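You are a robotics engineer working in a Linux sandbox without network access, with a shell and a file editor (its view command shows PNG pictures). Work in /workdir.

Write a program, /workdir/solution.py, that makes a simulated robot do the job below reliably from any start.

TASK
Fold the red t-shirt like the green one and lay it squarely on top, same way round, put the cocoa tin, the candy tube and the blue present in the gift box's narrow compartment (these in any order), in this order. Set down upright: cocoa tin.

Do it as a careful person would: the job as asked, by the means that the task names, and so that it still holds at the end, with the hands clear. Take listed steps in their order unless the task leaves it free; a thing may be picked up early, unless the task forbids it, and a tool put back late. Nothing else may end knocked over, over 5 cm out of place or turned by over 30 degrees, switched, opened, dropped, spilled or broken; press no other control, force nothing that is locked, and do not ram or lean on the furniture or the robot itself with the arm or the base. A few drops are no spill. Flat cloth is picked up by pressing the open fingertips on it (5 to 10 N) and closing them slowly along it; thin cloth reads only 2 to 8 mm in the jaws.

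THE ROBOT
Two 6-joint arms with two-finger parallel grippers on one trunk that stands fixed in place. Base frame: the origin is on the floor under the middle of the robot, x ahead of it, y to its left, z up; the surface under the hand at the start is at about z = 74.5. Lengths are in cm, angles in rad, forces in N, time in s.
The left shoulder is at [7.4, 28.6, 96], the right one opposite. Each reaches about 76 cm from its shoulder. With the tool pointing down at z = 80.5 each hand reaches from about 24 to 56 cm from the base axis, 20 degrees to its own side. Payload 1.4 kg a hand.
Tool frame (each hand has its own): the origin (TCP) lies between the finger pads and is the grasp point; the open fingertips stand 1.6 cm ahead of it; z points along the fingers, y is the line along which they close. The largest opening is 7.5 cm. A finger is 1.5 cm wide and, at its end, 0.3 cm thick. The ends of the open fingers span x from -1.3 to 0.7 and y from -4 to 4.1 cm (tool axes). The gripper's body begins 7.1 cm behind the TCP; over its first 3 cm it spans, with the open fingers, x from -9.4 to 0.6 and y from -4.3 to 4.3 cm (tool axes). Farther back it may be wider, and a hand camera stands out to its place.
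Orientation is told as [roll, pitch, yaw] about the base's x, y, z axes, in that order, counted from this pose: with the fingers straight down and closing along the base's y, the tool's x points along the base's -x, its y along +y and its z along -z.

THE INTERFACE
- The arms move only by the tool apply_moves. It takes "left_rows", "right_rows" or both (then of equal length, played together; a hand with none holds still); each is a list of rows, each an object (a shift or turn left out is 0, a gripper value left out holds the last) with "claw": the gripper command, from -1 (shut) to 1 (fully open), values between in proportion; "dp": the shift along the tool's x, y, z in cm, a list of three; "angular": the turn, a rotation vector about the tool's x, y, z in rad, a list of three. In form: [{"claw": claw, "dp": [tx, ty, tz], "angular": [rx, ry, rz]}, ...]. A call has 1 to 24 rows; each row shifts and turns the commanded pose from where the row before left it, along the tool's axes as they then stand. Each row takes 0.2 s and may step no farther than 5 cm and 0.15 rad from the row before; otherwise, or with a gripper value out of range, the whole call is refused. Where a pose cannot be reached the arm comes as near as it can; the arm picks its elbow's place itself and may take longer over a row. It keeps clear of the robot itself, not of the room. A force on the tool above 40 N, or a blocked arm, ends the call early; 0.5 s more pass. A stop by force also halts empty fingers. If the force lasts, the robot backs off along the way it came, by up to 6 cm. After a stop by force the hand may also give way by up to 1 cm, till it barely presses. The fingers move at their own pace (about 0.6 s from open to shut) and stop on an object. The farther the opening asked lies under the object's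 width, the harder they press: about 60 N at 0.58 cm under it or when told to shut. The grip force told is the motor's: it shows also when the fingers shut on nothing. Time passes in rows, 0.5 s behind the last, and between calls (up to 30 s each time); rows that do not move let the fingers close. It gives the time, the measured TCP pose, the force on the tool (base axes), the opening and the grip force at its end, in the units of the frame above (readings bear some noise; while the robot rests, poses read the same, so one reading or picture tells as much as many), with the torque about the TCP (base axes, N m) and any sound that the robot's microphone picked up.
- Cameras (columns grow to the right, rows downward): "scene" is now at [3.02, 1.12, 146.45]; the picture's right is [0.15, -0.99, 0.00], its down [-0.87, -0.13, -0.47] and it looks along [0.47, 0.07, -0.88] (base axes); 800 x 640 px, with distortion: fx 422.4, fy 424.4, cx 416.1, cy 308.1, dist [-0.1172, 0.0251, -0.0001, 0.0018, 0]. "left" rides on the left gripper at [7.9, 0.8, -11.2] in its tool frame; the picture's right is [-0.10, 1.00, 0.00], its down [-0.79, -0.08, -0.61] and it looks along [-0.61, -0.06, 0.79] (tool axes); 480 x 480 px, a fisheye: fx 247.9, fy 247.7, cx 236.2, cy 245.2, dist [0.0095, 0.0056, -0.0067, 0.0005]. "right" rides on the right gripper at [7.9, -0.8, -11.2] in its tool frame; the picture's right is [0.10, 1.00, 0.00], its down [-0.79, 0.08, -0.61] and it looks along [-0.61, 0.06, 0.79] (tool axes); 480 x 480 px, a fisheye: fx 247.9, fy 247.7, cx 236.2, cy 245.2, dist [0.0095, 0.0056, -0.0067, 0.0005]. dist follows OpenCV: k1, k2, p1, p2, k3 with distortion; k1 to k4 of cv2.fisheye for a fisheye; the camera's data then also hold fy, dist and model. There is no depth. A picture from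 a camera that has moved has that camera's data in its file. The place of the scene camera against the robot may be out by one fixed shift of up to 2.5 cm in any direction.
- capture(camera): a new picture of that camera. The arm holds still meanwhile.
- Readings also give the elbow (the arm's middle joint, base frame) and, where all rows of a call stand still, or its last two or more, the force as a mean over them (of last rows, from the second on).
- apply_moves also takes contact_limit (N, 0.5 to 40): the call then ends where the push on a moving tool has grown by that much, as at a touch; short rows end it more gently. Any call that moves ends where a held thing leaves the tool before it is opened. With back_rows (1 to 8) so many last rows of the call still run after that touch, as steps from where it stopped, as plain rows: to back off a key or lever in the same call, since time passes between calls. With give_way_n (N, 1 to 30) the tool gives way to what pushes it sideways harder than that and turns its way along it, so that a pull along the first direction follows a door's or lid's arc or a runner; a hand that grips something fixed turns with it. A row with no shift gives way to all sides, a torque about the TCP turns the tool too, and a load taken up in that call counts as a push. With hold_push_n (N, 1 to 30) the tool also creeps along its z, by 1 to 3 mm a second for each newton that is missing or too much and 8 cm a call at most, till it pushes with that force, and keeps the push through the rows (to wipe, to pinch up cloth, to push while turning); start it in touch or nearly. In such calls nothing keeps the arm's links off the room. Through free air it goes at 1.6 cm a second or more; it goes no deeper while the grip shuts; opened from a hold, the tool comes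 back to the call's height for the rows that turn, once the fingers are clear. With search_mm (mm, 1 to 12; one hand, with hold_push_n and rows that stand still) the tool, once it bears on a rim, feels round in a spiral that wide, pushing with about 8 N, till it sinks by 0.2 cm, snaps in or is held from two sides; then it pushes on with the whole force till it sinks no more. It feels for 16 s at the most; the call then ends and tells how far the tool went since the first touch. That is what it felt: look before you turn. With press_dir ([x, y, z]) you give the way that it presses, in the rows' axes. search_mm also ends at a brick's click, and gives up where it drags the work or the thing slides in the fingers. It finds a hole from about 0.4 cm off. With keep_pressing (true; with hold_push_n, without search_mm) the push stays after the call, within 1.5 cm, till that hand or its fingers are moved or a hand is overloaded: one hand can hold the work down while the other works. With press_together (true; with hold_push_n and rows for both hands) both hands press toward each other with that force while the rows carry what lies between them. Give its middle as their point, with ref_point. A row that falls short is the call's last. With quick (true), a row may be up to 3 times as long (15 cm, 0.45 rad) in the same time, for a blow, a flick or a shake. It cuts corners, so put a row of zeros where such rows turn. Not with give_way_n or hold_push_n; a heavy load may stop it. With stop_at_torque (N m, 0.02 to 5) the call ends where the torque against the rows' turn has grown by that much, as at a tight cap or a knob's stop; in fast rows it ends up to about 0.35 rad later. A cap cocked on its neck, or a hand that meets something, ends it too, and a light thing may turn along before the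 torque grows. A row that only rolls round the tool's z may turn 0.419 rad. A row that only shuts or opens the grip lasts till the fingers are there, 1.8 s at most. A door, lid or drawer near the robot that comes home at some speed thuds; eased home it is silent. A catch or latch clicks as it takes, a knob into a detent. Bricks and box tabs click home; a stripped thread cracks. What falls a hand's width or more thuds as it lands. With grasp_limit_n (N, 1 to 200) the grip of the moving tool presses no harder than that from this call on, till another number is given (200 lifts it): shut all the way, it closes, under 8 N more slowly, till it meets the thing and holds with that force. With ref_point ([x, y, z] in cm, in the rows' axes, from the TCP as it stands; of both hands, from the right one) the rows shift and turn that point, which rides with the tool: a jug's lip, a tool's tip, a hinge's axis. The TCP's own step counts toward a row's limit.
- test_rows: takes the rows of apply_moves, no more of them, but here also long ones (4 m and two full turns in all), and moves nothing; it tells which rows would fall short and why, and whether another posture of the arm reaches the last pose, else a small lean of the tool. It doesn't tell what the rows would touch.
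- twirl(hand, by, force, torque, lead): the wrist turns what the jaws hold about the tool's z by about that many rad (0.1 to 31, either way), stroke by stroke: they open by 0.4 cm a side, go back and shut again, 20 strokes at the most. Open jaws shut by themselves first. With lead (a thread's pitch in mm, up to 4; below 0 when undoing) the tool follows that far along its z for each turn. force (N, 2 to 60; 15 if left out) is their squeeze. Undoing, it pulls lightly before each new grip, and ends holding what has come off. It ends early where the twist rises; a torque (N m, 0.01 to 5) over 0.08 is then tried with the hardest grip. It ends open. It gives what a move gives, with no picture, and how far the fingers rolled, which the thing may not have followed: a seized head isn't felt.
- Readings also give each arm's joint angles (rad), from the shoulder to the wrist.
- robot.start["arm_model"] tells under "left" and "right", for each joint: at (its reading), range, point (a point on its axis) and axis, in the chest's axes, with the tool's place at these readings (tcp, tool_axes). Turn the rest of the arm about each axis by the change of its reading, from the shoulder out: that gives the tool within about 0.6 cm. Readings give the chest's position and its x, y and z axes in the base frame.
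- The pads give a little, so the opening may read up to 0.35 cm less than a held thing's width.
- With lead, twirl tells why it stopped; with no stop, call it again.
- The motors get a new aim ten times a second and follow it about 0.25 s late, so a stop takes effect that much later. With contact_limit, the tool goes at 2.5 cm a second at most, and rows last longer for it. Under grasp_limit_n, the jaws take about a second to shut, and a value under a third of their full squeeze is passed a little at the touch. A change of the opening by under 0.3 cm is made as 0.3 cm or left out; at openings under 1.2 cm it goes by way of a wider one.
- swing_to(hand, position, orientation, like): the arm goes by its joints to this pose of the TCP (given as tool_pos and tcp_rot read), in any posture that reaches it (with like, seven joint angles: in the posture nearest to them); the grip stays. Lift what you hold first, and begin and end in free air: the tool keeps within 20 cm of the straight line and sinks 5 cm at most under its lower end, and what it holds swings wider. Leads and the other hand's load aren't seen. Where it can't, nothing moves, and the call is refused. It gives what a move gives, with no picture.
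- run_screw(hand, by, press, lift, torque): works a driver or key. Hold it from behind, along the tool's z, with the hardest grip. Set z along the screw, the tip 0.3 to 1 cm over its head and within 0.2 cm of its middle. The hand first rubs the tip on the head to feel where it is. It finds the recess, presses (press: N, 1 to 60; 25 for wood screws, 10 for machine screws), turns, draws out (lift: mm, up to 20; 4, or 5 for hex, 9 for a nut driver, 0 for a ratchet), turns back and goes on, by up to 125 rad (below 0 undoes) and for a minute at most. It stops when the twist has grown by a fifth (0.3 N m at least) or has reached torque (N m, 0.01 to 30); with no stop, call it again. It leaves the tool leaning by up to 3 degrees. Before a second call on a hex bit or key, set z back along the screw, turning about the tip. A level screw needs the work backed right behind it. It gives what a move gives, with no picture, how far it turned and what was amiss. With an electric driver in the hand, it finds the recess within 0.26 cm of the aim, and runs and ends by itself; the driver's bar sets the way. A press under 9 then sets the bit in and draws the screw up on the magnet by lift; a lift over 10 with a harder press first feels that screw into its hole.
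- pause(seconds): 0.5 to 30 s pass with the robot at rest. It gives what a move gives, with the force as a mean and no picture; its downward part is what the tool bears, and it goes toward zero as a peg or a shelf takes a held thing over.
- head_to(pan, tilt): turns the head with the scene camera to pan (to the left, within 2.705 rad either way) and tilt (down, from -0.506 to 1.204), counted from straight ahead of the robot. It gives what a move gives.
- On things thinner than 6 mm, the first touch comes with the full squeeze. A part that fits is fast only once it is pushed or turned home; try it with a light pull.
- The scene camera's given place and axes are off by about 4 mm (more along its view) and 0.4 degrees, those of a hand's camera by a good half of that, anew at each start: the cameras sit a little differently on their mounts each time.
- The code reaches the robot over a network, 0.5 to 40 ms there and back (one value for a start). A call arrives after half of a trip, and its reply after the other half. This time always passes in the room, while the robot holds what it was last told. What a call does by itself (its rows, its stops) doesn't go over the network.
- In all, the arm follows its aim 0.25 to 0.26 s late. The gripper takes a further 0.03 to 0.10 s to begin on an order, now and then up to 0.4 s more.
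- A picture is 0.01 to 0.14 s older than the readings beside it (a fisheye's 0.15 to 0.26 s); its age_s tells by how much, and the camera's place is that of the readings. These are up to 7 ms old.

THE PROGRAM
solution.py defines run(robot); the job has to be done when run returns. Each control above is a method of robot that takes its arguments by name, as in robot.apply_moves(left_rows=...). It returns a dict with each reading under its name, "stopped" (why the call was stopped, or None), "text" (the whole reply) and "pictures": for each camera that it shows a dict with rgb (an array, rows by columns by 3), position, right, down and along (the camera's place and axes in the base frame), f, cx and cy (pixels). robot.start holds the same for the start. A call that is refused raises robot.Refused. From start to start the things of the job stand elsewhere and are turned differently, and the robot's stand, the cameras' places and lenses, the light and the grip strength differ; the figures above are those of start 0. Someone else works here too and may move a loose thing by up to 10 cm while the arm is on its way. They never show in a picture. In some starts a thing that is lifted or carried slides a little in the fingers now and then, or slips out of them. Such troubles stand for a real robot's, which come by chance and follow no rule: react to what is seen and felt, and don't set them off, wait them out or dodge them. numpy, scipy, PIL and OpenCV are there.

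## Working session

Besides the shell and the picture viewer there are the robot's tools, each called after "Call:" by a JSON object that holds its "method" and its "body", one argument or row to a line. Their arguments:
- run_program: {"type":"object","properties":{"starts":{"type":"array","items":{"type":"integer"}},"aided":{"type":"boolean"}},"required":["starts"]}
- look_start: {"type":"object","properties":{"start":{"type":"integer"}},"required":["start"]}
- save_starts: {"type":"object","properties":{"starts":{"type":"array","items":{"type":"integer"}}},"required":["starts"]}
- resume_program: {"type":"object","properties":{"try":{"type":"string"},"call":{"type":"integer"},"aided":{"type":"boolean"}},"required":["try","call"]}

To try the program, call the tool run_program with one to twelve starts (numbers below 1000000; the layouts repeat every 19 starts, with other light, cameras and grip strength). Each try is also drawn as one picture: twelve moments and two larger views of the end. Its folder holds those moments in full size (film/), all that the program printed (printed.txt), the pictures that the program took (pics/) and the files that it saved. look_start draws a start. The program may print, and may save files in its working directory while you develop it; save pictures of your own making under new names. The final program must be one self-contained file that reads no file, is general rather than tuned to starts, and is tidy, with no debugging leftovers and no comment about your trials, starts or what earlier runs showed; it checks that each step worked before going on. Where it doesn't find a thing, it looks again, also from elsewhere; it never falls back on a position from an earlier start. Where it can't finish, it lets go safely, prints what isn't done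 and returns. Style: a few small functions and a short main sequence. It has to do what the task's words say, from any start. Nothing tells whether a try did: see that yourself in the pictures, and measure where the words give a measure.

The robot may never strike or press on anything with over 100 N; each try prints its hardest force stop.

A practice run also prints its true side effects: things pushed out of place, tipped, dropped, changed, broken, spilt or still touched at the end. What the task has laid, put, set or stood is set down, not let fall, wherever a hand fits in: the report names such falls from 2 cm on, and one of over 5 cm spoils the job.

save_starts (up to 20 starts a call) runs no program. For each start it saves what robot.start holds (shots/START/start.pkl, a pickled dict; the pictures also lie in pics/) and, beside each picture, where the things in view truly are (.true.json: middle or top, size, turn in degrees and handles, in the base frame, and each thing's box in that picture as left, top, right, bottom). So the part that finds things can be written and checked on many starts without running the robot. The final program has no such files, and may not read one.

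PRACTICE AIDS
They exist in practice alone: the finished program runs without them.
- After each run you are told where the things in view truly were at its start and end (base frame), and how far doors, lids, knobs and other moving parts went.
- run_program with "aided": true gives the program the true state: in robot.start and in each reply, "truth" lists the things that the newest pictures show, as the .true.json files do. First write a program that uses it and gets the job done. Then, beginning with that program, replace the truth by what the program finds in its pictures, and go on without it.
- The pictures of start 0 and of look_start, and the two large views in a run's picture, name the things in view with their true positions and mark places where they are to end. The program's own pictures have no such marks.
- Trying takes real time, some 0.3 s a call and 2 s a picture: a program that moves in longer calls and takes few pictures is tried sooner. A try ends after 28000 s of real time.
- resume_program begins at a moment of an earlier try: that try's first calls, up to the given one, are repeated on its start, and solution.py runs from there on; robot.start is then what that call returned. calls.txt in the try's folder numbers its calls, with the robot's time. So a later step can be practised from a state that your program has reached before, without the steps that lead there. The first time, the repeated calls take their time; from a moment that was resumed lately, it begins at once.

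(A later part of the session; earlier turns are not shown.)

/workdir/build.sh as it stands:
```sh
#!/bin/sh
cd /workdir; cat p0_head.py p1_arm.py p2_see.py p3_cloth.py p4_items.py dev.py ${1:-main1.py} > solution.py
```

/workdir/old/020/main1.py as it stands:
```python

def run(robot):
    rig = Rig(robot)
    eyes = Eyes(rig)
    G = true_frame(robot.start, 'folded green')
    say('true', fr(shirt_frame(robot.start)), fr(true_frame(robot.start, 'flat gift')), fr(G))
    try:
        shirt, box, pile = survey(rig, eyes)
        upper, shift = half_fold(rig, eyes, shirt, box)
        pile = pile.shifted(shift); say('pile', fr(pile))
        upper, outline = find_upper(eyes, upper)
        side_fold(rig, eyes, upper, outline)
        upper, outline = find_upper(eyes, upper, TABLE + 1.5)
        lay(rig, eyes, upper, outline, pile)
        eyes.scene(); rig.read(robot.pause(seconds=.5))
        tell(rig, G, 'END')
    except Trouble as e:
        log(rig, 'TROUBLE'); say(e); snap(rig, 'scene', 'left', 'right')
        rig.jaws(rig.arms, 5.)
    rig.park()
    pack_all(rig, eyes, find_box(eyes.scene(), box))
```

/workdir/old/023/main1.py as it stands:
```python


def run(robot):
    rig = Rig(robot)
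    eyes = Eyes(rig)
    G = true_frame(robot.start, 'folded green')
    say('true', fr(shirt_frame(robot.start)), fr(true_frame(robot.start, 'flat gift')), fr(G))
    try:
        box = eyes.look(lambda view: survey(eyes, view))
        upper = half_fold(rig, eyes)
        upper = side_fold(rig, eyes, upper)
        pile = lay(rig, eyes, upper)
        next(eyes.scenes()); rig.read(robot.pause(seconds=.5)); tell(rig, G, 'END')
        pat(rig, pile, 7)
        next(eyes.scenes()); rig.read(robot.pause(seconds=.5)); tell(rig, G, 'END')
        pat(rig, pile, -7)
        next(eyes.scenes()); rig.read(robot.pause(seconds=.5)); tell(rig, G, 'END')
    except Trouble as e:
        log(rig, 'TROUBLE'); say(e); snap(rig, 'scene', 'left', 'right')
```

```bash
cd /workdir && cat p3_cloth.py dev.py main1.py fake.py
```

```text
# ---------------------------------------------------------------- the shirt

SIDE_FOLD = 7.8


def nip(rig, bites, inward, gap, z):
    """Presses one finger on each bite {arm: xy} and one beside the cloth, draws that one in and lifts a little."""
    above = {arm: xyz(bite - inward * gap / 2, z + 1.2 + arm.drop(gap)) for arm, bite in bites.items()}
    rig.shift({arm: above[arm] - arm.at for arm in bites}, gap=gap)
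    rig.settle(above)
    stroke = xyz(inward * (gap / 2 - .2), 0)
    free = {arm: (arm.p + stroke + 2 * UP, arm.angles) for arm in bites}
    touch = {arm: arm.p + (z - arm.at[2]) * UP for arm in bites}
    press = {arm: pushing(arm.side, touch[arm], arm.R, -7 * UP) for arm in bites}
    rig.travel({arm: (touch[arm] - .3 * UP, arm.angles) for arm in bites},
               {arm: (p, angles_of(R)) for arm, (p, R) in press.items()}, step=.7, floor=TABLE - 5, weights=(4, 4, 4))
    log(rig, 'down', bites); say('   off', [(arm.at[:2] - above[arm][:2]).round(1) for arm in bites])
    ends = rig.orient({arm: (arm.p + stroke, arm.angles) for arm in bites}, TABLE - 5, (4, 4, 4))
    rig.move({arm: [(p, tool(angles), 0.)] for arm, (p, angles) in ends.items()}, rows=int(gap / .8))
    rig.jaws(bites, 0.)
    log(rig, 'shut', bites); say('   off', [(arm.at[:2] - bite).round(1) for arm, bite in bites.items()])
    rig.travel(free, step=1.5, floor=TABLE - 5, weights=(3, 3, 3))
    say('   widths', [arm.width for arm in bites])


def pinch(rig, bites, inward, gap, z=CLOTH, thinnest=.1):
    """Takes the cloth at the bites {arm: xy}. A hand that gets too little of it tries again, deeper."""
    for deeper in (0, .6, 1.2):
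        nip(rig, {arm: bite + deeper * inward for arm, bite in bites.items()}, inward, gap, z)
        bites = {arm: bite for arm, bite in bites.items() if arm.width < thinnest}
        if not bites:
            return
        say('RETRY pinch')
    raise Trouble('the fingers missed the cloth')


def check_hold(*arms):
    if min(arm.width for arm in arms) < .06:
        raise Trouble('the cloth slipped out of the fingers')


def half_fold(rig, eyes):
    """Lays the hem on the shoulders, drawing the shirt near on the way. Gives the frame of its upper half."""
    L, R = rig.arms
    shirt, (box, _) = eyes.look(lambda view: (place(view.outline(largest(view.red), CLOTH, view.wood), SHIRT), find_pile(view)))
    across = {L: 14.8, R: -14.8}

    def hands(frame, u, height, roll=0.):
        return {arm: (frame(u, v, TABLE + height), [frame.yaw + np.pi / 2, 0, rad(roll)]) for arm, v in across.items()}

    rig.travel({L: hands(shirt, 2, 14)[L], R: ((27, -12, 97), rad([40, 20, 0]))}, gap=3.2)
    rig.travel(hands(shirt, 1.5, 12), hands(shirt, .1, 4.5, -3), weights=(1, .5, 2))
    pinch(rig, {arm: shirt(1.7, v) + eyes.offset(arm, shirt.world(SHIRT), CLOTH, 2) for arm, v in across.items()}, shirt.u, 3.2)
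    half = np.linalg.norm(L.at - R.at) / 2 + .3
    across.update({L: half, R: -half})
    near = max(29, shirt.world(SHIRT)[:, 0].min() - 1)
    clear = max(box(u, 12.5)[1] for u in (-12, 0)) + 28.5
    upper = Frame((near - 21.3, np.clip(shirt(28, 0)[1], clear, max(clear, 25))), 0.)
    say('aim', fr(upper))
    rig.travel(hands(shirt, 2, 6), hands(upper, 17, 14), hands(upper, 15.8, 25), hands(upper, 22, 21), hands(upper, 32, 14), step=2.5)
    check_hold(L, R)
    left, right = (upper(34, v) + eyes.offset(arm, upper.world(SHIRT), CLOTH, 3) for arm, v in across.items())
    yaw = heading(left - right) - np.pi / 2
    upper = Frame((left + right) / 2 - 34 * unit(yaw), yaw)
    say('upper', fr(upper))
    wiped = rig.orient(hands(upper, 41, 1, 15), RIM + 1, (2, 1, 1))
    end = {arm: (upper(37.4, v, TABLE + 1.6), wiped[arm][1]) for arm, v in across.items()}
    rig.travel(hands(upper, 34.4, 12, 5), hands(upper, 36.7, 6.5, 10), end, step=1.5, floor=RIM, weights=(2, 1, 1))
    rig.settle({arm: p for arm, (p, _) in end.items()})
    log(rig, 'there')
    check_hold(L, R)
    rig.jaws(across, 2.)
    rig.shift({arm: xyz(1.2 * upper.u, TABLE + .5 + arm.drop(2.) - arm.at[2]) for arm in across}, step=.8)
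    rig.shift({arm: xyz(2.3 * upper.u, 0) for arm in across}, step=1.)
    log(rig, 'wiped')
    return upper


def find_upper(view, guess, z):
    """The frame of the shirt's upper half, by the sleeves that lie flat, and the outline of all of it at the level z."""
    cloth = largest(view.red)
    points = view.outline(cloth, CLOTH, view.wood)
    upper = guess
    for reach, least in ((5, 0), (1.5, .7)):
        local = upper.local(points)
        upper = place(points[(np.abs(local[:, 1]) > 18.5) & (np.abs(outside(local, SHIRT)) < reach)], SHIRT, upper, least)
    return upper, view.outline(cloth, z)


def side_fold(rig, eyes, upper):
    """Draws the shirt toward the box by its right cuff and folds that side in. Gives the upper half's new frame."""
    L = rig.L
    (upper, outline), (box, _) = eyes.look(lambda view: (find_upper(view, upper, CLOTH), find_pile(view)))
    tell(rig, upper)
    cuff = Frame(upper(30.5, -23.85), upper.yaw - rad(30))

    def hand(u, v, height, yaw, roll):
        return {L: (upper(u, v, TABLE + height), [upper.yaw + rad(yaw), 0, rad(roll)])}

    rig.travel({L: (cuff(0, .3, 88), [cuff.yaw, 0, 0])}, {L: (cuff(0, .3, TABLE + 4.5), [cuff.yaw, 0, rad(3)])}, gap=3.2, weights=(1, .5, 2))
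    offset = eyes.offset(L, thinned(outline), CLOTH, 2)
    pinch(rig, {L: cuff(0, 1.9) + offset}, cuff.v, 3.2)
    room = outside(box.local([upper(u, -8) for u in (22, 44)]), BOX).min()
    drag = np.clip(min(room - 11, upper(24, -8)[1] - 10), 0, 9)
    say('drag', round(drag, 1))
    upper = upper.shifted(offset)
    start = hand(32, -21.3, 6, -15, 10)
    upper = upper.shifted(-drag * upper.v)
    rig.travel(start, hand(32, -21.3, 6, -15, 10), step=1.5)
    end = hand(30.8, 7.8, 2.5, 15, -40)
    rig.travel(hand(31, -15.5, 11, 0, 5), hand(31, -7.5, 14, 0, 0), hand(30.8, 2, 10.5, 5, -15), end, step=2)
    rig.settle({L: end[L][0]})
    log(rig, 'there', [L])
    check_hold(L)
    rig.jaws([L], 2.5)
    rig.shift({L: xyz(upper.v * 3.5, -.3)})
    return upper.shifted(-offset)


def lay(rig, eyes, upper):
    """Lifts the shirt by its folded side and lays it on the pile, its other side first and its front over that."""
    L, R = rig.arms
    say('expect', fr(upper))
    (upper, outline), (_, pile) = eyes.look(lambda view: (find_upper(view, upper, TABLE + 1.5), find_pile(view)))
    tell(rig, upper)
    u, v = upper.local(outline).T
    near = np.median(u[(u < u.min() + 2.5) & (np.abs(v) < 6)])
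    side = (v < -4) & (u > near + 2) & (u < 39)
    edge = np.poly1d(np.polyfit(u[side], v[side], 1))
    say('near %.1f edge v %.1f..%.1f' % (near, edge(near), edge(42)))
    along, bite, middle = {L: 38.2, R: near + 2.1}, 2.8, (near + 44.2) / 2
    lean, errors = {L: rad([-3, 0, -35]), R: rad([10, 23, 5])}, {}

    def at_edge(arm, v, z, angles):
        return {arm: (upper(along[arm], edge(along[arm]) + v, z), angles + [upper.yaw, 0, 0])}

    def lifted(v, z):
        return at_edge(L, v, z, lean[L]) | at_edge(R, v, z, lean[R])

    def over(v, height, slope=0., skew=0.):
        """The hands over the pile, where the cloth runs up to them leaning left by the slope."""
        hands = {}
        for arm, sign in (L, 1), (R, -1):
            extra = -edge(along[arm]) - SIDE_FOLD
            up, left = unit(rad(slope)) * [extra, (extra + sign) / 2]
            hands[arm] = (pile(along[arm] - middle + .1 * sign, v + left + skew * sign, PILE_TOP + height + up) - errors[arm],
                          lean[arm] + [pile.yaw, 0, -rad(slope) / 3 * (arm is R)])
        return hands

    for arm, look, angles in ((L, rad([-3, 0, -25]), rad([0, 0, 6])), (R, rad([10, 12, 0]), rad([10, 20, 8]))):
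        spot = max(along[arm] - middle, 29 - pile.o[0], -6), 4
        rig.travel({arm: (pile(*spot, 92), look + [pile.yaw, 0, 0])}, {arm: (pile(*spot, 85), look + [pile.yaw, 0, 0])}, gap=5.2)
        errors[arm] = eyes.error(arm, pile)
        rig.travel(at_edge(arm, -3 * (arm is R), 86, angles), at_edge(arm, .2, TABLE + 6, angles), weights=(1.2, .7, 4))
        spot = upper(along[arm], edge(along[arm]) + bite) + eyes.offset(arm, thinned(outline), TABLE + 1.5, 2)
        pinch(rig, {arm: spot}, upper.v, 5.2, TABLE + .5, .3)
        if arm is L:
            rig.travel({L: (xyz(L.p, TABLE + 3), lean[L] + [upper.yaw, 0, 0])})
    rig.travel(lifted(3, 90), lifted(-3, 106), over(2.5, 33.5), step=2.5, weights=(1, 1, .5))
    rig.read(rig.robot.pause(seconds=1))
    check_hold(L, R)
    log(rig, 'hang'); snap(rig, 'right'); rig.read(rig.robot.pause(seconds=.5)); tell(rig, pile, 'HANG')
    rig.travel(over(1.5, 31, 0, .5), over(-5.5, 24, 0, 1), over(-9, 19.5, 0, 1), over(-8.5, 15.5, 10, 1), step=1.5, floor=RIM, weights=(1, 1, .5))
    end = over(6, 3, 90)
    rig.travel(over(-6.5, 13, 20, .5), over(-1.5, 9.5, 45), over(3.5, 6, 70), end, step=1.5, floor=RIM)
    rig.settle({arm: p + pile(pile.local(arm.at)[0] - pile.local(p)[0], 0, 0) - pile(0, 0, 0) for arm, (p, _) in end.items()})
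    log(rig, 'laid'); snap(rig, 'left', 'right'); rig.read(rig.robot.pause(seconds=.5)); tell(rig, pile, 'LAID')
    rig.jaws(along, 4.)
    rig.shift({arm: xyz(2.5 * pile.v, 1.5) for arm in along})
    eyes.shift[:2] -= errors[R][:2]
    return pile.shifted(-errors[R][:2])


def pat(rig, pile):
    """Strokes both side folds outward and presses them flat."""
    R = rig.R
    angles = [pile.yaw, rad(20), 0]
    rig.park(rig.L)
    for u, start, v in (-7, 4, 7), (0, 4, 7), (7, 4, 7), (7, -6, -7), (0, -6, -7), (-7, -6, -7):
        rig.travel({R: (pile(u, start, PILE_TOP + 7), angles)}, gap=2.)
        p, axes = pushing(R.side, pile(u, v, PILE_TOP + 1), R.R, -5 * UP)
        rig.travel({R: (pile(u, start, PILE_TOP + 2.8), R.angles)}, {R: (pile(u, v, PILE_TOP + 1.8), R.angles)},
                   {R: (p, angles_of(axes))}, step=1., floor=TABLE - 5, weights=(4, 4, 4))
        log(rig, 'pat', [R])
        rig.travel({R: (pile(u, v, PILE_TOP + 2), angles)}, {R: (pile(u, v, PILE_TOP + 7), angles)}, step=3, floor=TABLE - 5)


def check_shirt(view, pile):
    """Tells how far (cm) the red shirt's edges lie from the green one's at the most."""
    u, v = pile.local(view.outline(largest(view.red), PILE_TOP + 1.5)).T
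    if len(u) < 40:
        raise Trouble('the red shirt is not to be seen')
    edges = np.r_[np.percentile(u, [3, 97]), np.percentile(v, [3, 97])]
    say('edges', edges.round(1))
    return np.abs(edges - [-11.45, 11.45, -9.45, 9.45]).max()

def say(*a):
    with open('log.txt', 'a') as f:
        print(*a, file=f)

_read = Rig.read
def _r(self, reply):
    self.last = reply
    return _read(self, reply)
Rig.read = _r

def log(rig, name, arms=None):
    say('%-7s t=%.0f' % (name, rig.last['t']), ' | '.join('%s %s d%s a%s F%s w %.2f' % (
        a.side[0], a.at.round(1), (a.p - a.at).round(1), np.degrees(angles_of(a.axes)).round(), a.force.round(0), a.width) for a in arms or rig.arms))

def truth(r, name):
    return next((t for t in r.get('truth', []) if t['name'].startswith(name)), None)

def shirt_frame(r):
    c = np.array(truth(r, 'red')['own_corners'])[:, :2]
    return Frame((c[0] + c[1]) / 2, heading(c[1] - c[0]) - np.pi / 2)

def true_frame(r, name):
    b = truth(r, name)
    return Frame(b['centre'], rad(b['yaw'] + 90))

def fr(F):
    return '(%.1f %.1f %.0f°)' % (*F.o, np.degrees(F.yaw))

def snap(rig, *cams):
    rig.robot.pause(seconds=.5)
    for c in cams:
        r = rig.robot.capture(camera=c)
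    return r

def tell(rig, F, name=''):
    t = truth(rig.last, 'red') or truth(rig.robot.pause(seconds=.5), 'red')
    if F is None:
        F = true_frame(rig.last if truth(rig.last, 'folded green') else rig.robot.start, 'folded green')
    if t:
        say('TRUE', name, 'corners', F.local(np.array(t['corners'])).round(1).tolist(), 'own', F.local(np.array(t['own_corners'])).round(1).tolist(), 'neck', F.local(np.array(t['neck'])).round(1), 'top', t['top_z'])

STOP = False


# ---------------------------------------------------------------- the job

def retried(step, rig, eyes, *facts):
    """Runs a step of the folding; after trouble it lets go and begins that step anew, with a fresh look."""
    for _ in range(2):
        try:
            return step(rig, eyes, *facts)
        except Trouble as trouble:
            log(rig, 'RETRY'); say(trouble)
            rig.let_go()
    return step(rig, eyes, *facts)


def run(robot):
    rig = Rig(robot)
    eyes = Eyes(rig)
    G = true_frame(robot.start, 'folded green'); say('true', fr(shirt_frame(robot.start)), fr(true_frame(robot.start, 'flat gift')), fr(G))
    rig.R.unsure = True; say()
    undone = ['the red t-shirt', 'the gifts']
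    try:
        eyes.look(lambda view: survey(eyes, view))
        upper = retried(half_fold, rig, eyes)
        upper = retried(side_fold, rig, eyes, upper)
        pile = retried(lay, rig, eyes, upper)
        pat(rig, pile)
        off, box = eyes.look(lambda view: (check_shirt(view, pile), find_box(view, pile.shifted(4.9 * pile.u))))
        rig.read(robot.pause(seconds=.5)); tell(rig, None, 'END')
        undone = [f'the red t-shirt (an edge is {off:.1f} cm off)'] * int(off > 2.5) + ['the gifts']
        undone[-1:] = pack_all(rig, eyes, box)
    except (Trouble, robot.Refused) as trouble:
        log(rig, 'TROUBLE'); say(trouble)
        print('Stopped:', trouble)
        rig.let_go()
    print('Not done: ' + ', '.join(undone) if undone else 'Done.')
# dry run of solution.py against an ideal robot with truth in place of vision; reports the worst lack of clearance
import sys,pickle,json,glob,os,numpy as np
exec(open('/workdir/solution.py').read())
class Fake:
    class Refused(Exception): pass
    def __init__(s,n):
        s.start=pickle.load(open(f'/workdir/shots/{n}/start.pkl','rb'))
        s.start['truth']=json.load(open(f'/workdir/shots/{n}/pics/000_scene.true.json'))['things']
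        s.r=dict(s.start); s.rig=Rig(s); s.worst=[]
    def apply_moves(s,**k):
        n=max(len(k.get(x+'_rows',[])) for x in ('left','right')); w=(0,)
        for i in range(n):
          for side in ('left','right'):
            for row in k.get(side+'_rows',[])[i:i+1]:
                R=Rotation.from_euler('xyz',s.r[side+'_tcp_rot']).as_matrix()@DOWN
                assert np.linalg.norm(row['dp'])<=5 and np.linalg.norm(row['angular'])<=.15,row
                s.r[side+'_tool_pos']=np.array(s.r[side+'_tool_pos'])+R@row['dp']
                s.r[side+'_tcp_rot']=Rotation.from_matrix(R@turned(row['angular'])@DOWN).as_euler('xyz')
                s.r[side+'_width']=max((row['claw']+1)*3.75,s.__dict__.get('held',.6))
          s.rig.read(s.r); l=s.rig.lacks({a:(a.at,a.axes) for a in s.rig.arms},70)
          if l.max()>w[0]: w=(round(l.max(),1),(['plate','reach','plat','foot','floor','wall']*2+['arms']*30)[l.argmax()]+'LR '[min(l.argmax()//6,2)],'row',i,s.rig.L.at.round(),s.rig.R.at.round())
        if w[0]>1.1:
            f=sys._getframe()
            while f.f_code.co_name in ('apply_moves','send','move','travel','settle','jaws'): f=f.f_back
            s.worst.append(f'{f.f_code.co_name}:{f.f_lineno} '+' '.join(map(str,w)))
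        s.r['t']+=.5+.2*n
        return dict(s.r)
    def capture(s,camera): return dict(s.start)
    def __getattr__(s,n): return lambda **k: dict(s.r)
def survey(eyes,view):
    r=f.start; eyes.rig.wall=f.rig.wall=min(truth(r,k)['centre'][1] for k in ('coc','can','blu'))-7
    return true_frame(r,'flat gift')
def find_pile(view): return true_frame(f.start,'flat gift'),true_frame(f.start,'folded green')
place=lambda *a:shirt_frame(f.start)
largest=lambda *a:None
Eyes.offset=lambda *a,**k: np.zeros(2)
Eyes.error=lambda *a,**k: np.zeros(3)
def find_upper(view,g,z=0):
    P=np.array([(21.5,-8),(44,-8),(44,16),(21.5,16)]); t=np.linspace(0,1,40)[:,None]
    return g,g.world(np.vstack([a+(b-a)*t for a,b in zip(P,np.roll(P,-1,0))]))
def find_gift(view,gift,z=0):
    if gift.middle is None: t=truth(f.start,gift.name); gift.middle,gift.yaw=np.array(t['centre']),rad(t['yaw'])
    f.held=gift.width; return True
_mg=move_gift
def move_gift(rig,eyes,gift,plan,*a):
    _mg(rig,eyes,gift,plan,*a); gift.yaw=plan[2][0]; gift.lying=False
class V:
    red=wood=None
    def rims(s): pass
    def outline(s,*a): pass
    def hide_hand(s,*a): return s
check_shirt=lambda *a:0
Eyes.hand=lambda *a: V()
def scenes(s):
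    s.rig.park(); yield V()
Eyes.scenes=scenes
def refind_gift(v,g): f.held=g.width; return True
in_hand=lambda v,a,g,h:h
fix_hand=lambda *a:None
find_box=lambda v,b:b
_pa=pack_all
def pack_all(*a): _pa(*a); f.held=.3
os.chdir('/tmp')
for n in sys.argv[1:]:
    f=Fake(int(n)); run(f); print(n,'t=%.0f'%f.r['t'],*f.worst,sep='\n   ',flush=True)
```

```bash
cd /workdir && cat p4_items.py; cat sum.py
```

```text
# ---------------------------------------------------------------- the gifts

COMPARTMENT = 13.25
STACK_TOP = 81.8
FINGER = np.array([[.7, .3, 0], [-1.3, .3, 0], [.6, .9, -3], [-4, .9, -3], [.6, 1.8, -7], [-8, 1.8, -7]])


class Gift:
    """A gift's size, its slot in the box, its colours (body, top), and how it was last seen."""

    def __init__(self, name, width, height, sides, slot, colours):
        self.name, self.width, self.height, self.slot, self.colours = name, width, height, slot, colours
        self.grip, self.opening = .77 * height, min(width + 2.6, 7.5)
        self.steady = .5 * np.arctan2(width, height)
        self.round = sides > 4
        self.radius = width / 2 / (1 if self.round else np.sqrt(.5))
        self.ring = self.radius * unit((np.arange(sides) + .5) * 2 * np.pi / sides).T
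        self.middle, self.yaw, self.lying, self.failed = None, 0., False, []

    @property
    def axis(self):
        return xyz(unit(self.yaw), 0) if self.lying else UP

    def rings(self, middle, yaw, lying):
        """The rims of its foot, of its lid's lower edge and of its top."""
        points = [xyz(p, z) for z in (-self.height / 2, self.height / 2 - .9, self.height / 2) for p in self.ring]
        return middle + Rotation.from_euler('yz', [lying * np.pi / 2, yaw]).apply(points)

    def block(self):
        """The gift as an obstacle: frame, half sizes, rounding and top."""
        if self.lying or not self.round:
            half = (self.height if self.lying else self.width) / 2, self.width / 2
            return Frame(self.middle, self.yaw), half, 0, self.middle[2] + self.width / 2
        return Frame(self.middle, 0), (0, 0), self.radius, self.middle[2] + self.height / 2


def make_gifts():
    return [Gift('cocoa tin', 4.6, 6., 16, -.7, ('brown', 'gold')),
            Gift('candy tube', 3.6, 7.5, 16, 6.1, ('stripes', 'white')),
            Gift('blue present', 4.2, 3.6, 4, -7.6, ('blue', 'blue'))]


def votes_for(view, gift):
    """Where the picture speaks for (1) or against (-1) the gift's body and its top, and where to start looking."""
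    cloth = grown(opened(view.red & ~view.brown & ~grown(view.white, 3), 9), 9)
    body, top = (getattr(view, colour) & view.free & ~cloth for colour in gift.colours)
    seeds = opened(body | top & view.gold, 2)
    size = 7 if view.lens is cv2 else 17
    body = closed(opened(body, 2), size)
    against = view.free & (view.bare | view.pale & ~top) & ~closed(seeds, 2 * size)
    return [own * 1. - (against & ~own) for own in (body, top)], grown(seeds, size)


def likeness(view, votes, rings):
    """The votes within a gift's outline in the picture, the outline's area, and the contrast across it."""
    foot, neck, top = view.pixels(rings).reshape(3, -1, 2).astype(np.float32)
    outline = cv2.convexHull(np.vstack([foot, top]))[:, 0]
    (x0, y0), (x1, y1) = np.clip([outline.min(0), outline.max(0) + 2], 0, view.free.shape[::-1]).astype(int)
    if x1 <= x0 or y1 <= y0:
        return 0, 1, 0
    parts = [(1, np.vstack([foot, neck])), (2, np.vstack([neck, top]))]
    lid, axis = rings[-len(top):].mean(0), rings[-1] - rings[len(top) - 1]
    labels = np.zeros((y1 - y0, x1 - x0), np.uint8)
    for label, points in parts if (view.eye - lid) @ axis > 0 else parts[::-1]:
        cv2.fillConvexPoly(labels, cv2.convexHull((16 * (points - [x0, y0])).astype(np.int32)), label, shift=4)
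    sides = np.roll(outline, -1, 0) - outline
    lengths = np.linalg.norm(sides, axis=1) + 1e-6
    points = outline[:, None] + sides[:, None] * np.linspace(.05, .95, 10)[:, None]
    across = (sides[:, ::-1] * [1.3, -1.3] / lengths[:, None])[:, None]
    inner, outer = (cv2.remap(view.colour, (points + s * across).astype(np.float32), None, cv2.INTER_LINEAR) for s in (-1, 1))
    contrast = np.tanh(np.linalg.norm(inner - outer, axis=2) / .45).mean(1) @ lengths / lengths.sum()
    return sum(vote[y0:y1, x0:x1][labels == k + 1].sum() for k, vote in enumerate(votes)), cv2.contourArea(outline) + 1, contrast


def fit_outline(view, votes, rings_at, first, steps, doubts):
    """The values near the first for which rings_at(values) suit the picture best: score, share of votes, values."""
    x = first = np.array(first, float)
    area = likeness(view, votes, rings_at(x))[1]

    def score(x):
        votes_in, _, contrast = likeness(view, votes, rings_at(x))
        return votes_in / area + contrast * (scale < .4) - .02 * np.sum(((x - first) / doubts) ** 2)

    for scale in (1, .5, .3, .15, .07):
        best = score(x)
        for _ in range(6):
            before = best
            for step in scale * np.vstack([steps, np.negative(steps)]):
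                if (value := score(x + step)) > best:
                    x, best = x + step, value
            if best == before:
                break
    votes_in, final, contrast = likeness(view, votes, rings_at(x))
    return best * area + (final - area) * contrast, votes_in / final, x


def find_gift(view, gift, z_doubt=.2, near=None):
    """Looks for the gift in the picture, or only near a place, and notes how it stands. Tells whether it is there."""
    votes, seeds = votes_for(view, gift)
    _, _, stats, centres = cv2.connectedComponentsWithStats(seeds.astype(np.uint8))
    fits = []
    for k in 1 + np.argsort(-stats[1:, 4])[:6]:
        spot = hit(view.eye, view.rays([centres[k]]), TABLE + 2.5)[0]
        area = (gift.width * view.K[0, 0] / np.linalg.norm(xyz(spot, TABLE + 2.5) - view.eye)) ** 2
        if not (15 < spot[0] < 85 and -58 < spot[1] < 30 and .3 < stats[k, 4] / area < 7):
            continue
        poses = [(False, 0)] + [(True, yaw) for yaw in rad([0, 90, 180, 270])] if gift.round else [(False, 0), (False, .8)]
        for lying, yaw in poses:
            z = TABLE + (gift.width if lying else gift.height) / 2
            sight = xyz(spot, z) - view.eye
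            steps = [[1, 0, 0, 0], [0, 1, 0, 0], [*1.5 * sight / np.linalg.norm(sight), 0], [0, 0, 0, .4]]
            score, share, x = fit_outline(view, votes, lambda x: gift.rings(x[:3], x[3], lying), [*spot, z, yaw],
                                          steps[:3 if gift.round and not lying else 4], [9, 9, z_doubt, 9])
            fits.append((score / area - .1 * lying, share, x[:3], x[3], lying))
    fits.sort(key=lambda fit: -fit[0])
    say('find', gift.name, *['%.2f %.2f %s %d %d;' % (a, q, b.round(1), np.degrees(c), d) for a, q, b, c, d in fits[:2]])
    if not fits or fits[0][1] < .25:
        return False
    gift.middle, gift.yaw, gift.lying = fits[0][2:]
    return True


def refind_gift(view, gift):
    """Corrects the gift's place by a hand camera's picture. Tells whether it is still about there."""
    axes = Rotation.align_vectors([gift.middle - view.eye], [UP])[0].as_matrix()
    _, share, x = fit_outline(view, votes_for(view, gift)[0], lambda x: gift.rings(gift.middle + axes @ x[:3], gift.yaw + x[3], gift.lying),
                              np.zeros(4), np.diag([1, 1, .8, .2])[:3 if gift.round and not gift.lying else 4], [2, 2, .8, .3])
    say('refind', gift.name, round(share, 2), (axes @ x[:3]).round(1), np.degrees(x[3]).round())
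    if share < .3 or np.linalg.norm(x[:3]) > 3:
        return False
    gift.middle, gift.yaw = gift.middle + axes @ x[:3], gift.yaw + x[3]
    return True


def in_hand(view, arm, gift, held):
    """The gift's rims in the tool's axes as the hand's camera shows them, for it may slide between the pads."""
    def slid(x):
        return (held - [0, 0, -1.2]) @ turned([0, x[2], 0]).T + [x[0], x[3], x[1] - 1.2]

    _, share, x = fit_outline(view, votes_for(view, gift)[0], lambda x: arm.at + slid(x) @ arm.axes.T, np.zeros(4),
                              np.vstack([np.diag([.8, .8, .15, .3]), [-.6, .8, 0, 0], [-.4, 0, .15, 0]]), [1.2, 1.2, .2, .25])
    say('in hand', round(share, 2), x.round(2))
    return slid(x) if share > .3 else held


def box_blocks(box):
    """The box's walls and the shirts in it as obstacles."""
    walls = [(17.8, 0, .3, 12.5), (8.8, 0, .3, 12.5), (-17.8, 0, .3, 12.5), (0, 12.3, 18, .3), (0, -12.3, 18, .3)]
    return ([(Frame(box(u, v), box.yaw), half, 0, RIM) for u, v, *half in walls]
            + [(Frame(box(-4.9, 0), box.yaw), (11.5, 10), 0, STACK_TOP)])


def distance(points, radii, blocks):
    """The least distance of balls from the blocks."""
    return min((beyond(np.c_[beyond(np.abs(frame.local(points)) - half) - rounding, points[:, 2] - top]) - radii).min()
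               for frame, half, rounding, top in blocks)


def clearance(rig, p, angles, gap, blocks):
    """How clear of everything (cm) the right hand is in this pose."""
    R = tool(angles)
    fingers = np.vstack([FINGER + [0, gap / 2, 0], (FINGER + [0, gap / 2, 0]) * [1, -1, 1]])
    points = np.vstack([p + fingers @ R.T, shape('right', p, R)[0][BODY]])
    clear = distance(points, np.r_[np.full(len(fingers), -.5), RADII[BODY]], blocks)
    platform = beyond(np.c_[points[:len(fingers), 0] - 17, points[:len(fingers), 2] - 87]).min()
    return min(clear, 2 * platform, 2 - 2 * rig.lacks({rig.R: (p, R)}, TABLE - .5).max())


def grasp_point(gift, middle, angles, axis=UP):
    """Where the fingertips are when they hold the gift."""
    return middle + (gift.grip - gift.height / 2) * axis + tool(angles) @ [.5, 0, 1.1]


def leeway(rig, p, angles, gap, blocks):
    """The least clearance on the way to that pose along the fingers."""
    return min(clearance(rig, p - back * tool(angles)[:, 2], angles, gap, blocks) for back in (0, 4, 8))


def takes(rig, gift, blocks):
    """The ways to take the gift: merit, the hand's angles, and the hand's tilt once the gift is upright."""
    outward = heading(gift.middle[:2] - BASE['right'])
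    period = np.pi if gift.lying else np.pi / 2
    yaws = rad(np.arange(-100, 101, 10)) if gift.round and not gift.lying else (gift.yaw - outward) % period - np.arange(-1, 3) * period
    return [(leeway(rig, grasp_point(gift, gift.middle, angles, gift.axis), angles, gift.opening, blocks) - .3 * abs(yaw)
             - sum(np.linalg.norm(angles - tried) < .3 for tried in gift.failed),
             angles, tilt + gift.lying * np.pi / 2 * np.cos(angles[0] - gift.yaw))
            for yaw in yaws if abs(yaw) < 2 for tilt in rad(np.arange(-55 * gift.lying, 51, 5)) for angles in [np.array([outward + yaw, tilt, 0])]]


def puts(rig, gift, blocks, spot, yaws, tilts):
    """The ways to stand the gift on the spot: merit, the hand's angles, and the spot."""
    middle = spot + gift.height / 2 * UP
    return [(leeway(rig, grasp_point(gift, middle, angles), angles, gift.width + 1.6, blocks), angles, spot)
            for yaw in yaws for tilt in tilts for angles in [np.array([yaw, tilt, 0])]]


def pairing(gift, starts, ends):
    """The best take and put that leave the gift about upright: merit, angles, angles and spot."""
    return max(((min(a, b) + .1 * max(a, b) - .5 * abs(put[1]) - .7 * abs(put[1] - tilt) / gift.steady, take, put, spot)
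                for a, take, tilt in starts for b, put, spot in ends if abs(put[1] - tilt) <= gift.steady),
               key=lambda plan: plan[0], default=(-99, None, None, None))


def plan_gift(rig, gift, blocks, box):
    """The best move of the gift into its slot or else to a place from where it can be taken there."""
    starts = takes(rig, gift, blocks)
    ends = [(merit - abs(put[0] - box.yaw) - .6 * nearer, put, spot) for nearer in (0, .9) for merit, put, spot in
            puts(rig, gift, blocks, box(COMPARTMENT - nearer, gift.slot, BOX_FLOOR), box.yaw + rad([-10, 0, 10, 20, 30]), rad(np.arange(0, 46, 5)))]
    plan = pairing(gift, starts, ends)
    best, put, _ = max(ends, key=lambda end: end[0])
    if plan[0] > min(best, 1.5) - 1.2:
        return plan
    tilt = max(starts, key=lambda start: start[0] - .5 * abs(start[2] - put[1]))[2]
    ends = []
    for spot in (np.array([x, y, TABLE]) for x in range(32, 57, 4) for y in np.arange(rig.wall + 6, 15, 3)):
        if distance(spot[None], gift.radius + 2.5, blocks) > 0 and abs(box.local(spot)[1]) > 12:
            yaws = heading(spot[:2] - BASE['right']) + rad([-30, 0, 30] if tilt >= 0 else [-90, -60, 60, 90])
            again = max(puts(rig, gift, blocks, spot, yaws if tilt >= 0 else yaws[:1] + np.pi / 2, [put[1]]), key=lambda end: end[0])
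            ends += [(min(merit, again[0]) - .01 * np.linalg.norm(spot - gift.middle), angles, spot) for merit, angles, _ in
                     puts(rig, gift, blocks, spot, [again[1][0]] if tilt >= 0 else yaws, [tilt])]
    detour = pairing(gift, starts, ends)
    return (detour[0] - 1,) + detour[1:] if detour[0] > plan[0] + .7 else plan


def carry_height(held, stops, blocks):
    """By how much the stops (point, angles) must rise for the hand and the points it holds to pass over everything."""
    poses = [(p + (q - p) * t, tool(a + (b - a) * t)) for (p, a), (q, b) in zip(stops, stops[1:]) for t in np.linspace(0, 1, 9)]
    points = np.vstack([np.vstack([p + held @ R.T, shape('right', p, R)[0]]) for p, R in poses])
    radii = np.tile(np.r_[np.zeros(len(held)), RADII], len(poses))
    return next((rise for rise in range(4, 13) if distance(points + rise * UP, radii, blocks) > 1.6), 13)


def take_gift(rig, eyes, gift, take):
    """Grips the gift where the hand's camera shows it. Gives its rims in the tool's axes."""
    R = rig.R

    def before(back):
        return grasp_point(gift, gift.middle, take, gift.axis) - back * tool(take)[:, 2]

    high = max(before(8)[2], 90)
    rig.travel({R: (xyz(R.p, max(R.p[2], high)), R.angles)}, {R: (xyz(before(8), high), take)}, {R: (before(8), take)}, gap=gift.opening)
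    for back in (4, 0):
        if not refind_gift(eyes.hand(R), gift):
            raise Trouble(f'the {gift.name} is no longer where it was')
        if gift.lying or not gift.round:
            take[0] += (gift.yaw - take[0] + np.pi / 4) % (np.pi / 2) - np.pi / 4
        rig.travel({R: (before(back) + R.p - R.at, take)}, step=1.5, floor=TABLE - 2, weights=(3, 3, 3))
        rig.settle({R: before(back)}, 1)
    rig.jaws([R], 0., grasp_limit_n=20)
    log(rig, 'grip', [R]); say('   want', before(0).round(1))
    if abs(R.width - gift.width) > .7:
        raise Trouble('missed the ' + gift.name)
    return (gift.rings(gift.middle, gift.yaw, gift.lying) - R.at) @ R.axes


def resting(gift, held, axes, spot):
    """Where the fingertips are when the gift that they hold in these axes rests on the spot."""
    rims = held @ axes.T
    return spot - xyz(rims[:2 * len(gift.ring)].mean(0), rims[:, 2].min())


def set_down(rig, eyes, gift, held, spot, box):
    """Lowers the gift on the spot, by what the hand's camera shows of it and of the box."""
    R = rig.R
    hover = R.p, R.angles
    for _ in range(3):
        view = eyes.hand(R)
        held = in_hand(view, R, gift, held)
        fix = in_compartment(box, spot) and fix_hand(R, view, view.rims(), lambda points: off_rims(box.local(points)), RIM, 1.)
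        shift, turn = fix or (np.zeros(3), np.eye(3))
        lean = np.arcsin(np.clip((turn @ R.axes @ (held[-1] - held[len(gift.ring) - 1]))[:2] @ unit(R.angles[0]) / gift.height, -1, 1))
        if abs(lean) > .7 * gift.steady:
            rig.travel({R: (R.p, R.angles + [0, lean - np.clip(lean, -.5 * gift.steady, .5 * gift.steady), 0])}, weights=(3, 3, 3))
        for height in (3.6, 1.2):
            goal = resting(gift, held, turn @ R.axes, spot) - shift + height * UP
            rig.shift({R: goal - R.at}, step=1.)
            rig.settle({R: goal})
        log(rig, 'low %d' % np.degrees(lean), [R]); say('   want', goal.round(1))
        if R.at[2] < goal[2] + .8:
            rig.shift({R: xyz([0, 0], goal[2] - 2 - R.at[2])}, step=.6)
            log(rig, 'set', [R])
            return
        rig.travel({R: hover}, step=2)
    raise Trouble(f'the {gift.name} does not go down')


def move_gift(rig, eyes, gift, plan, blocks, box):
    R = rig.R
    _, take, put, spot = plan
    say('plan', gift.name, round(plan[0], 1), np.degrees(take[:2]).round(), np.degrees(put[:2]).round(), box.local(spot).round(1))
    held = take_gift(rig, eyes, gift, take)
    stops = [(R.p, take), (resting(gift, held, tool(put), spot), put)]
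    if in_compartment(box, spot):
        beside = xyz(box.u + box.v * (np.clip(box.local(R.p)[1], -16, 16) - gift.slot), 0)
        stops.insert(1, (stops[1][0] + beside, (take + 2 * put) / 3))
    rise = carry_height(held, stops, blocks) + 1
    way = [{R: (p + rise * UP, angles)} for p, angles in stops]
    try:
        rig.travel(*way, step=2.5, weights=(1, 3, 3))
        set_down(rig, eyes, gift, held, spot, box)
    except Trouble as trouble:
        log(rig, 'TROUBLE', [R]); say(trouble)
        if R.width > gift.width - 1 and 'left the tool' not in str(trouble):
            rig.travel({R: (xyz(R.p, way[-1][R][0][2]), R.angles)}, way[0], {R: stops[0]}, step=2)
        raise
    finally:
        rig.move({R: [(None, None, gift.width + 1.8)]}, rows=3)
        rig.shift({R: -5 * R.R[:, 2] + 2 * UP}, step=2)
    gift.middle = spot + gift.height / 2 * UP


def in_compartment(box, point):
    return np.all(np.abs(box.local(point) - [COMPARTMENT, 0]) < [4.2, 12])


def find_gifts(rig, eyes, gifts):
    """The gifts that are to be seen; the right hand's camera helps to look for those that the head's misses."""
    def views():
        yield from eyes.scenes()
        for x, y in (34, -30), (44, -32), (46, -14):
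            rig.travel({rig.R: ((x, y, 98), [0, 0, 0])})
            yield eyes.hand(rig.R).hide_hand(rig.R)

    seen = []
    for view in views():
        seen += [gift for gift in gifts if gift not in seen and find_gift(view, gift)]
        if len(seen) == len(gifts):
            break
    return seen


def pack_all(rig, eyes, box):
    """Moves gifts until a look shows them all in the compartment, the tin upright. Gives the names of those that are not."""
    gifts = make_gifts()
    rig.spare[0] = .12
    for moves_left in range(12, -1, -1):
        seen = find_gifts(rig, eyes, gifts)
        loose = [gift for gift in seen if not in_compartment(box, gift.middle) or gift.lying and gift is gifts[0]]
        if not loose or not moves_left:
            return [gift.name for gift in gifts if gift in loose or gift not in seen]
        blocks = {gift: box_blocks(box) + [other.block() for other in seen if other is not gift] for gift in loose}
        plans = {gift: plan_gift(rig, gift, blocks[gift], box) for gift in loose}
        gift = max(loose, key=lambda gift: plans[gift][0])
        try:
            move_gift(rig, eyes, gift, plans[gift], blocks[gift], box)
        except Trouble as trouble:
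            log(rig, 'RETRY', [rig.R]); say(trouble); snap(rig, 'right')
            gift.failed.append(plans[gift][1])
            rig.jaws([rig.R], gift.opening)
# sum.py RUN : one line per start with the final corners (near-left, near-right, far-right, far-left) in the green shirt's frame
import sys,glob,re,json,numpy as np
rows=[]
for d in sorted(glob.glob(f'runs/{sys.argv[1]}_*'),key=lambda d:int(d.split('start')[1])):
    L=open(d+'/log.txt').read().splitlines(); n=d.split('start')[1]
    tag=sys.argv[2] if len(sys.argv)>2 else 'END'
    e=[l for l in L if l.startswith('TRUE '+tag)]; k=int(sys.argv[3]) if len(sys.argv)>3 else -1
    w=' '.join(re.sub(r'[\[\]]','',l.split('widths')[1]).strip() for l in L if 'widths' in l)
    ed=[l for l in L if l.startswith('near')]; ed=ed[-1].replace('near ','').replace('edge v ','') if ed else ''
    bad=[L[i+1][:60] if l.startswith('TROUBLE') else l[:70] for i,l in enumerate(L) if l.startswith(('TROUBLE','LAPSE','RETRY'))]
    s=''
    if e:
        c=np.array(json.loads(re.search(r'corners (\[\[.*?\]\])',e[k])[1])); c=c[np.argsort((np.arctan2(c[:,1],c[:,0])-np.pi/2)%(2*np.pi))]
        neck=np.array(re.search(r'neck \[(.*?)\]',e[k])[1].split(),float); top=float(e[k].split()[-1])
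        rows.append(np.r_[c.ravel(),neck,top]); s=' '.join('%5.1f,%5.1f'%tuple(p) for p in c)+' n%5.1f,%4.1f %.1f'%(*neck,top)
    print('%3s'%n,s,'|',ed,'|',w,*bad[:3])
if rows:
    for f in (np.median,np.std): print('   ',' '.join('%5.1f'%x for x in f(rows,0)))
```

```bash
cd /workdir && sed -i 's/^def pack_all(\*a): _pa(\*a); f.held=.3/def pack_all(*a):\n    r=_pa(*a); f.held=.3; return r/' fake.py && ./build.sh main1.py && time python fake.py 0 9 10 14 2>&1 | tail -40
```

```text
Done.
0
   t=181
   play:231 2.7 reachR row 20 [22. 50. 98.] [ 61. -14.  84.]
   play:231 1.9 reachR row 0 [22. 50. 98.] [ 61. -14.  84.]
   play:231 3.6 reachR row 3 [22. 50. 98.] [61. -7. 88.]
   play:231 2.5 reachR row 0 [22. 50. 98.] [61. -7. 88.]
   play:231 3.6 reachR row 8 [22. 50. 98.] [ 62. -30.  82.]
   play:231 2.6 reachR row 0 [22. 50. 98.] [ 61. -21.  82.]
   play:231 3.4 reachR row 1 [22. 50. 98.] [ 59. -21.  88.]
Done.
9
   t=183
   play:231 3.6 reachR row 23 [22. 50. 98.] [ 64. -12.  88.]
   play:231 2.5 reachR row 0 [22. 50. 98.] [ 64. -12.  87.]
   play:231 3.6 reachR row 14 [22. 50. 98.] [ 63. -19.  86.]
   play:231 2.6 reachR row 0 [22. 50. 98.] [ 63. -19.  86.]
   play:231 3.6 reachR row 17 [22. 50. 98.] [65. -6. 89.]
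   play:231 2.6 reachR row 0 [22. 50. 98.] [65. -6. 88.]
Done.
10
   t=176
Done.
14
   t=188
   play:231 3.6 reachR row 19 [22. 50. 98.] [ 71. -27.  85.]
   play:231 2.4 reachR row 0 [22. 50. 98.] [ 69. -18.  84.]
   play:231 3.6 reachR row 17 [22. 50. 98.] [ 68. -11.  85.]
   play:231 2.9 reachR row 0 [22. 50. 98.] [ 68. -11.  85.]
   play:231 3.6 reachR row 20 [22. 50. 98.] [ 70. -16.  90.]
   play:231 3.6 reachR row 1 [22. 50. 98.] [68. -5. 90.]
   play:231 2.6 reachR row 0 [22. 50. 98.] [68. -5. 89.]
real	1m1.261s
user	1m0.513s
sys	0m0.148s
```

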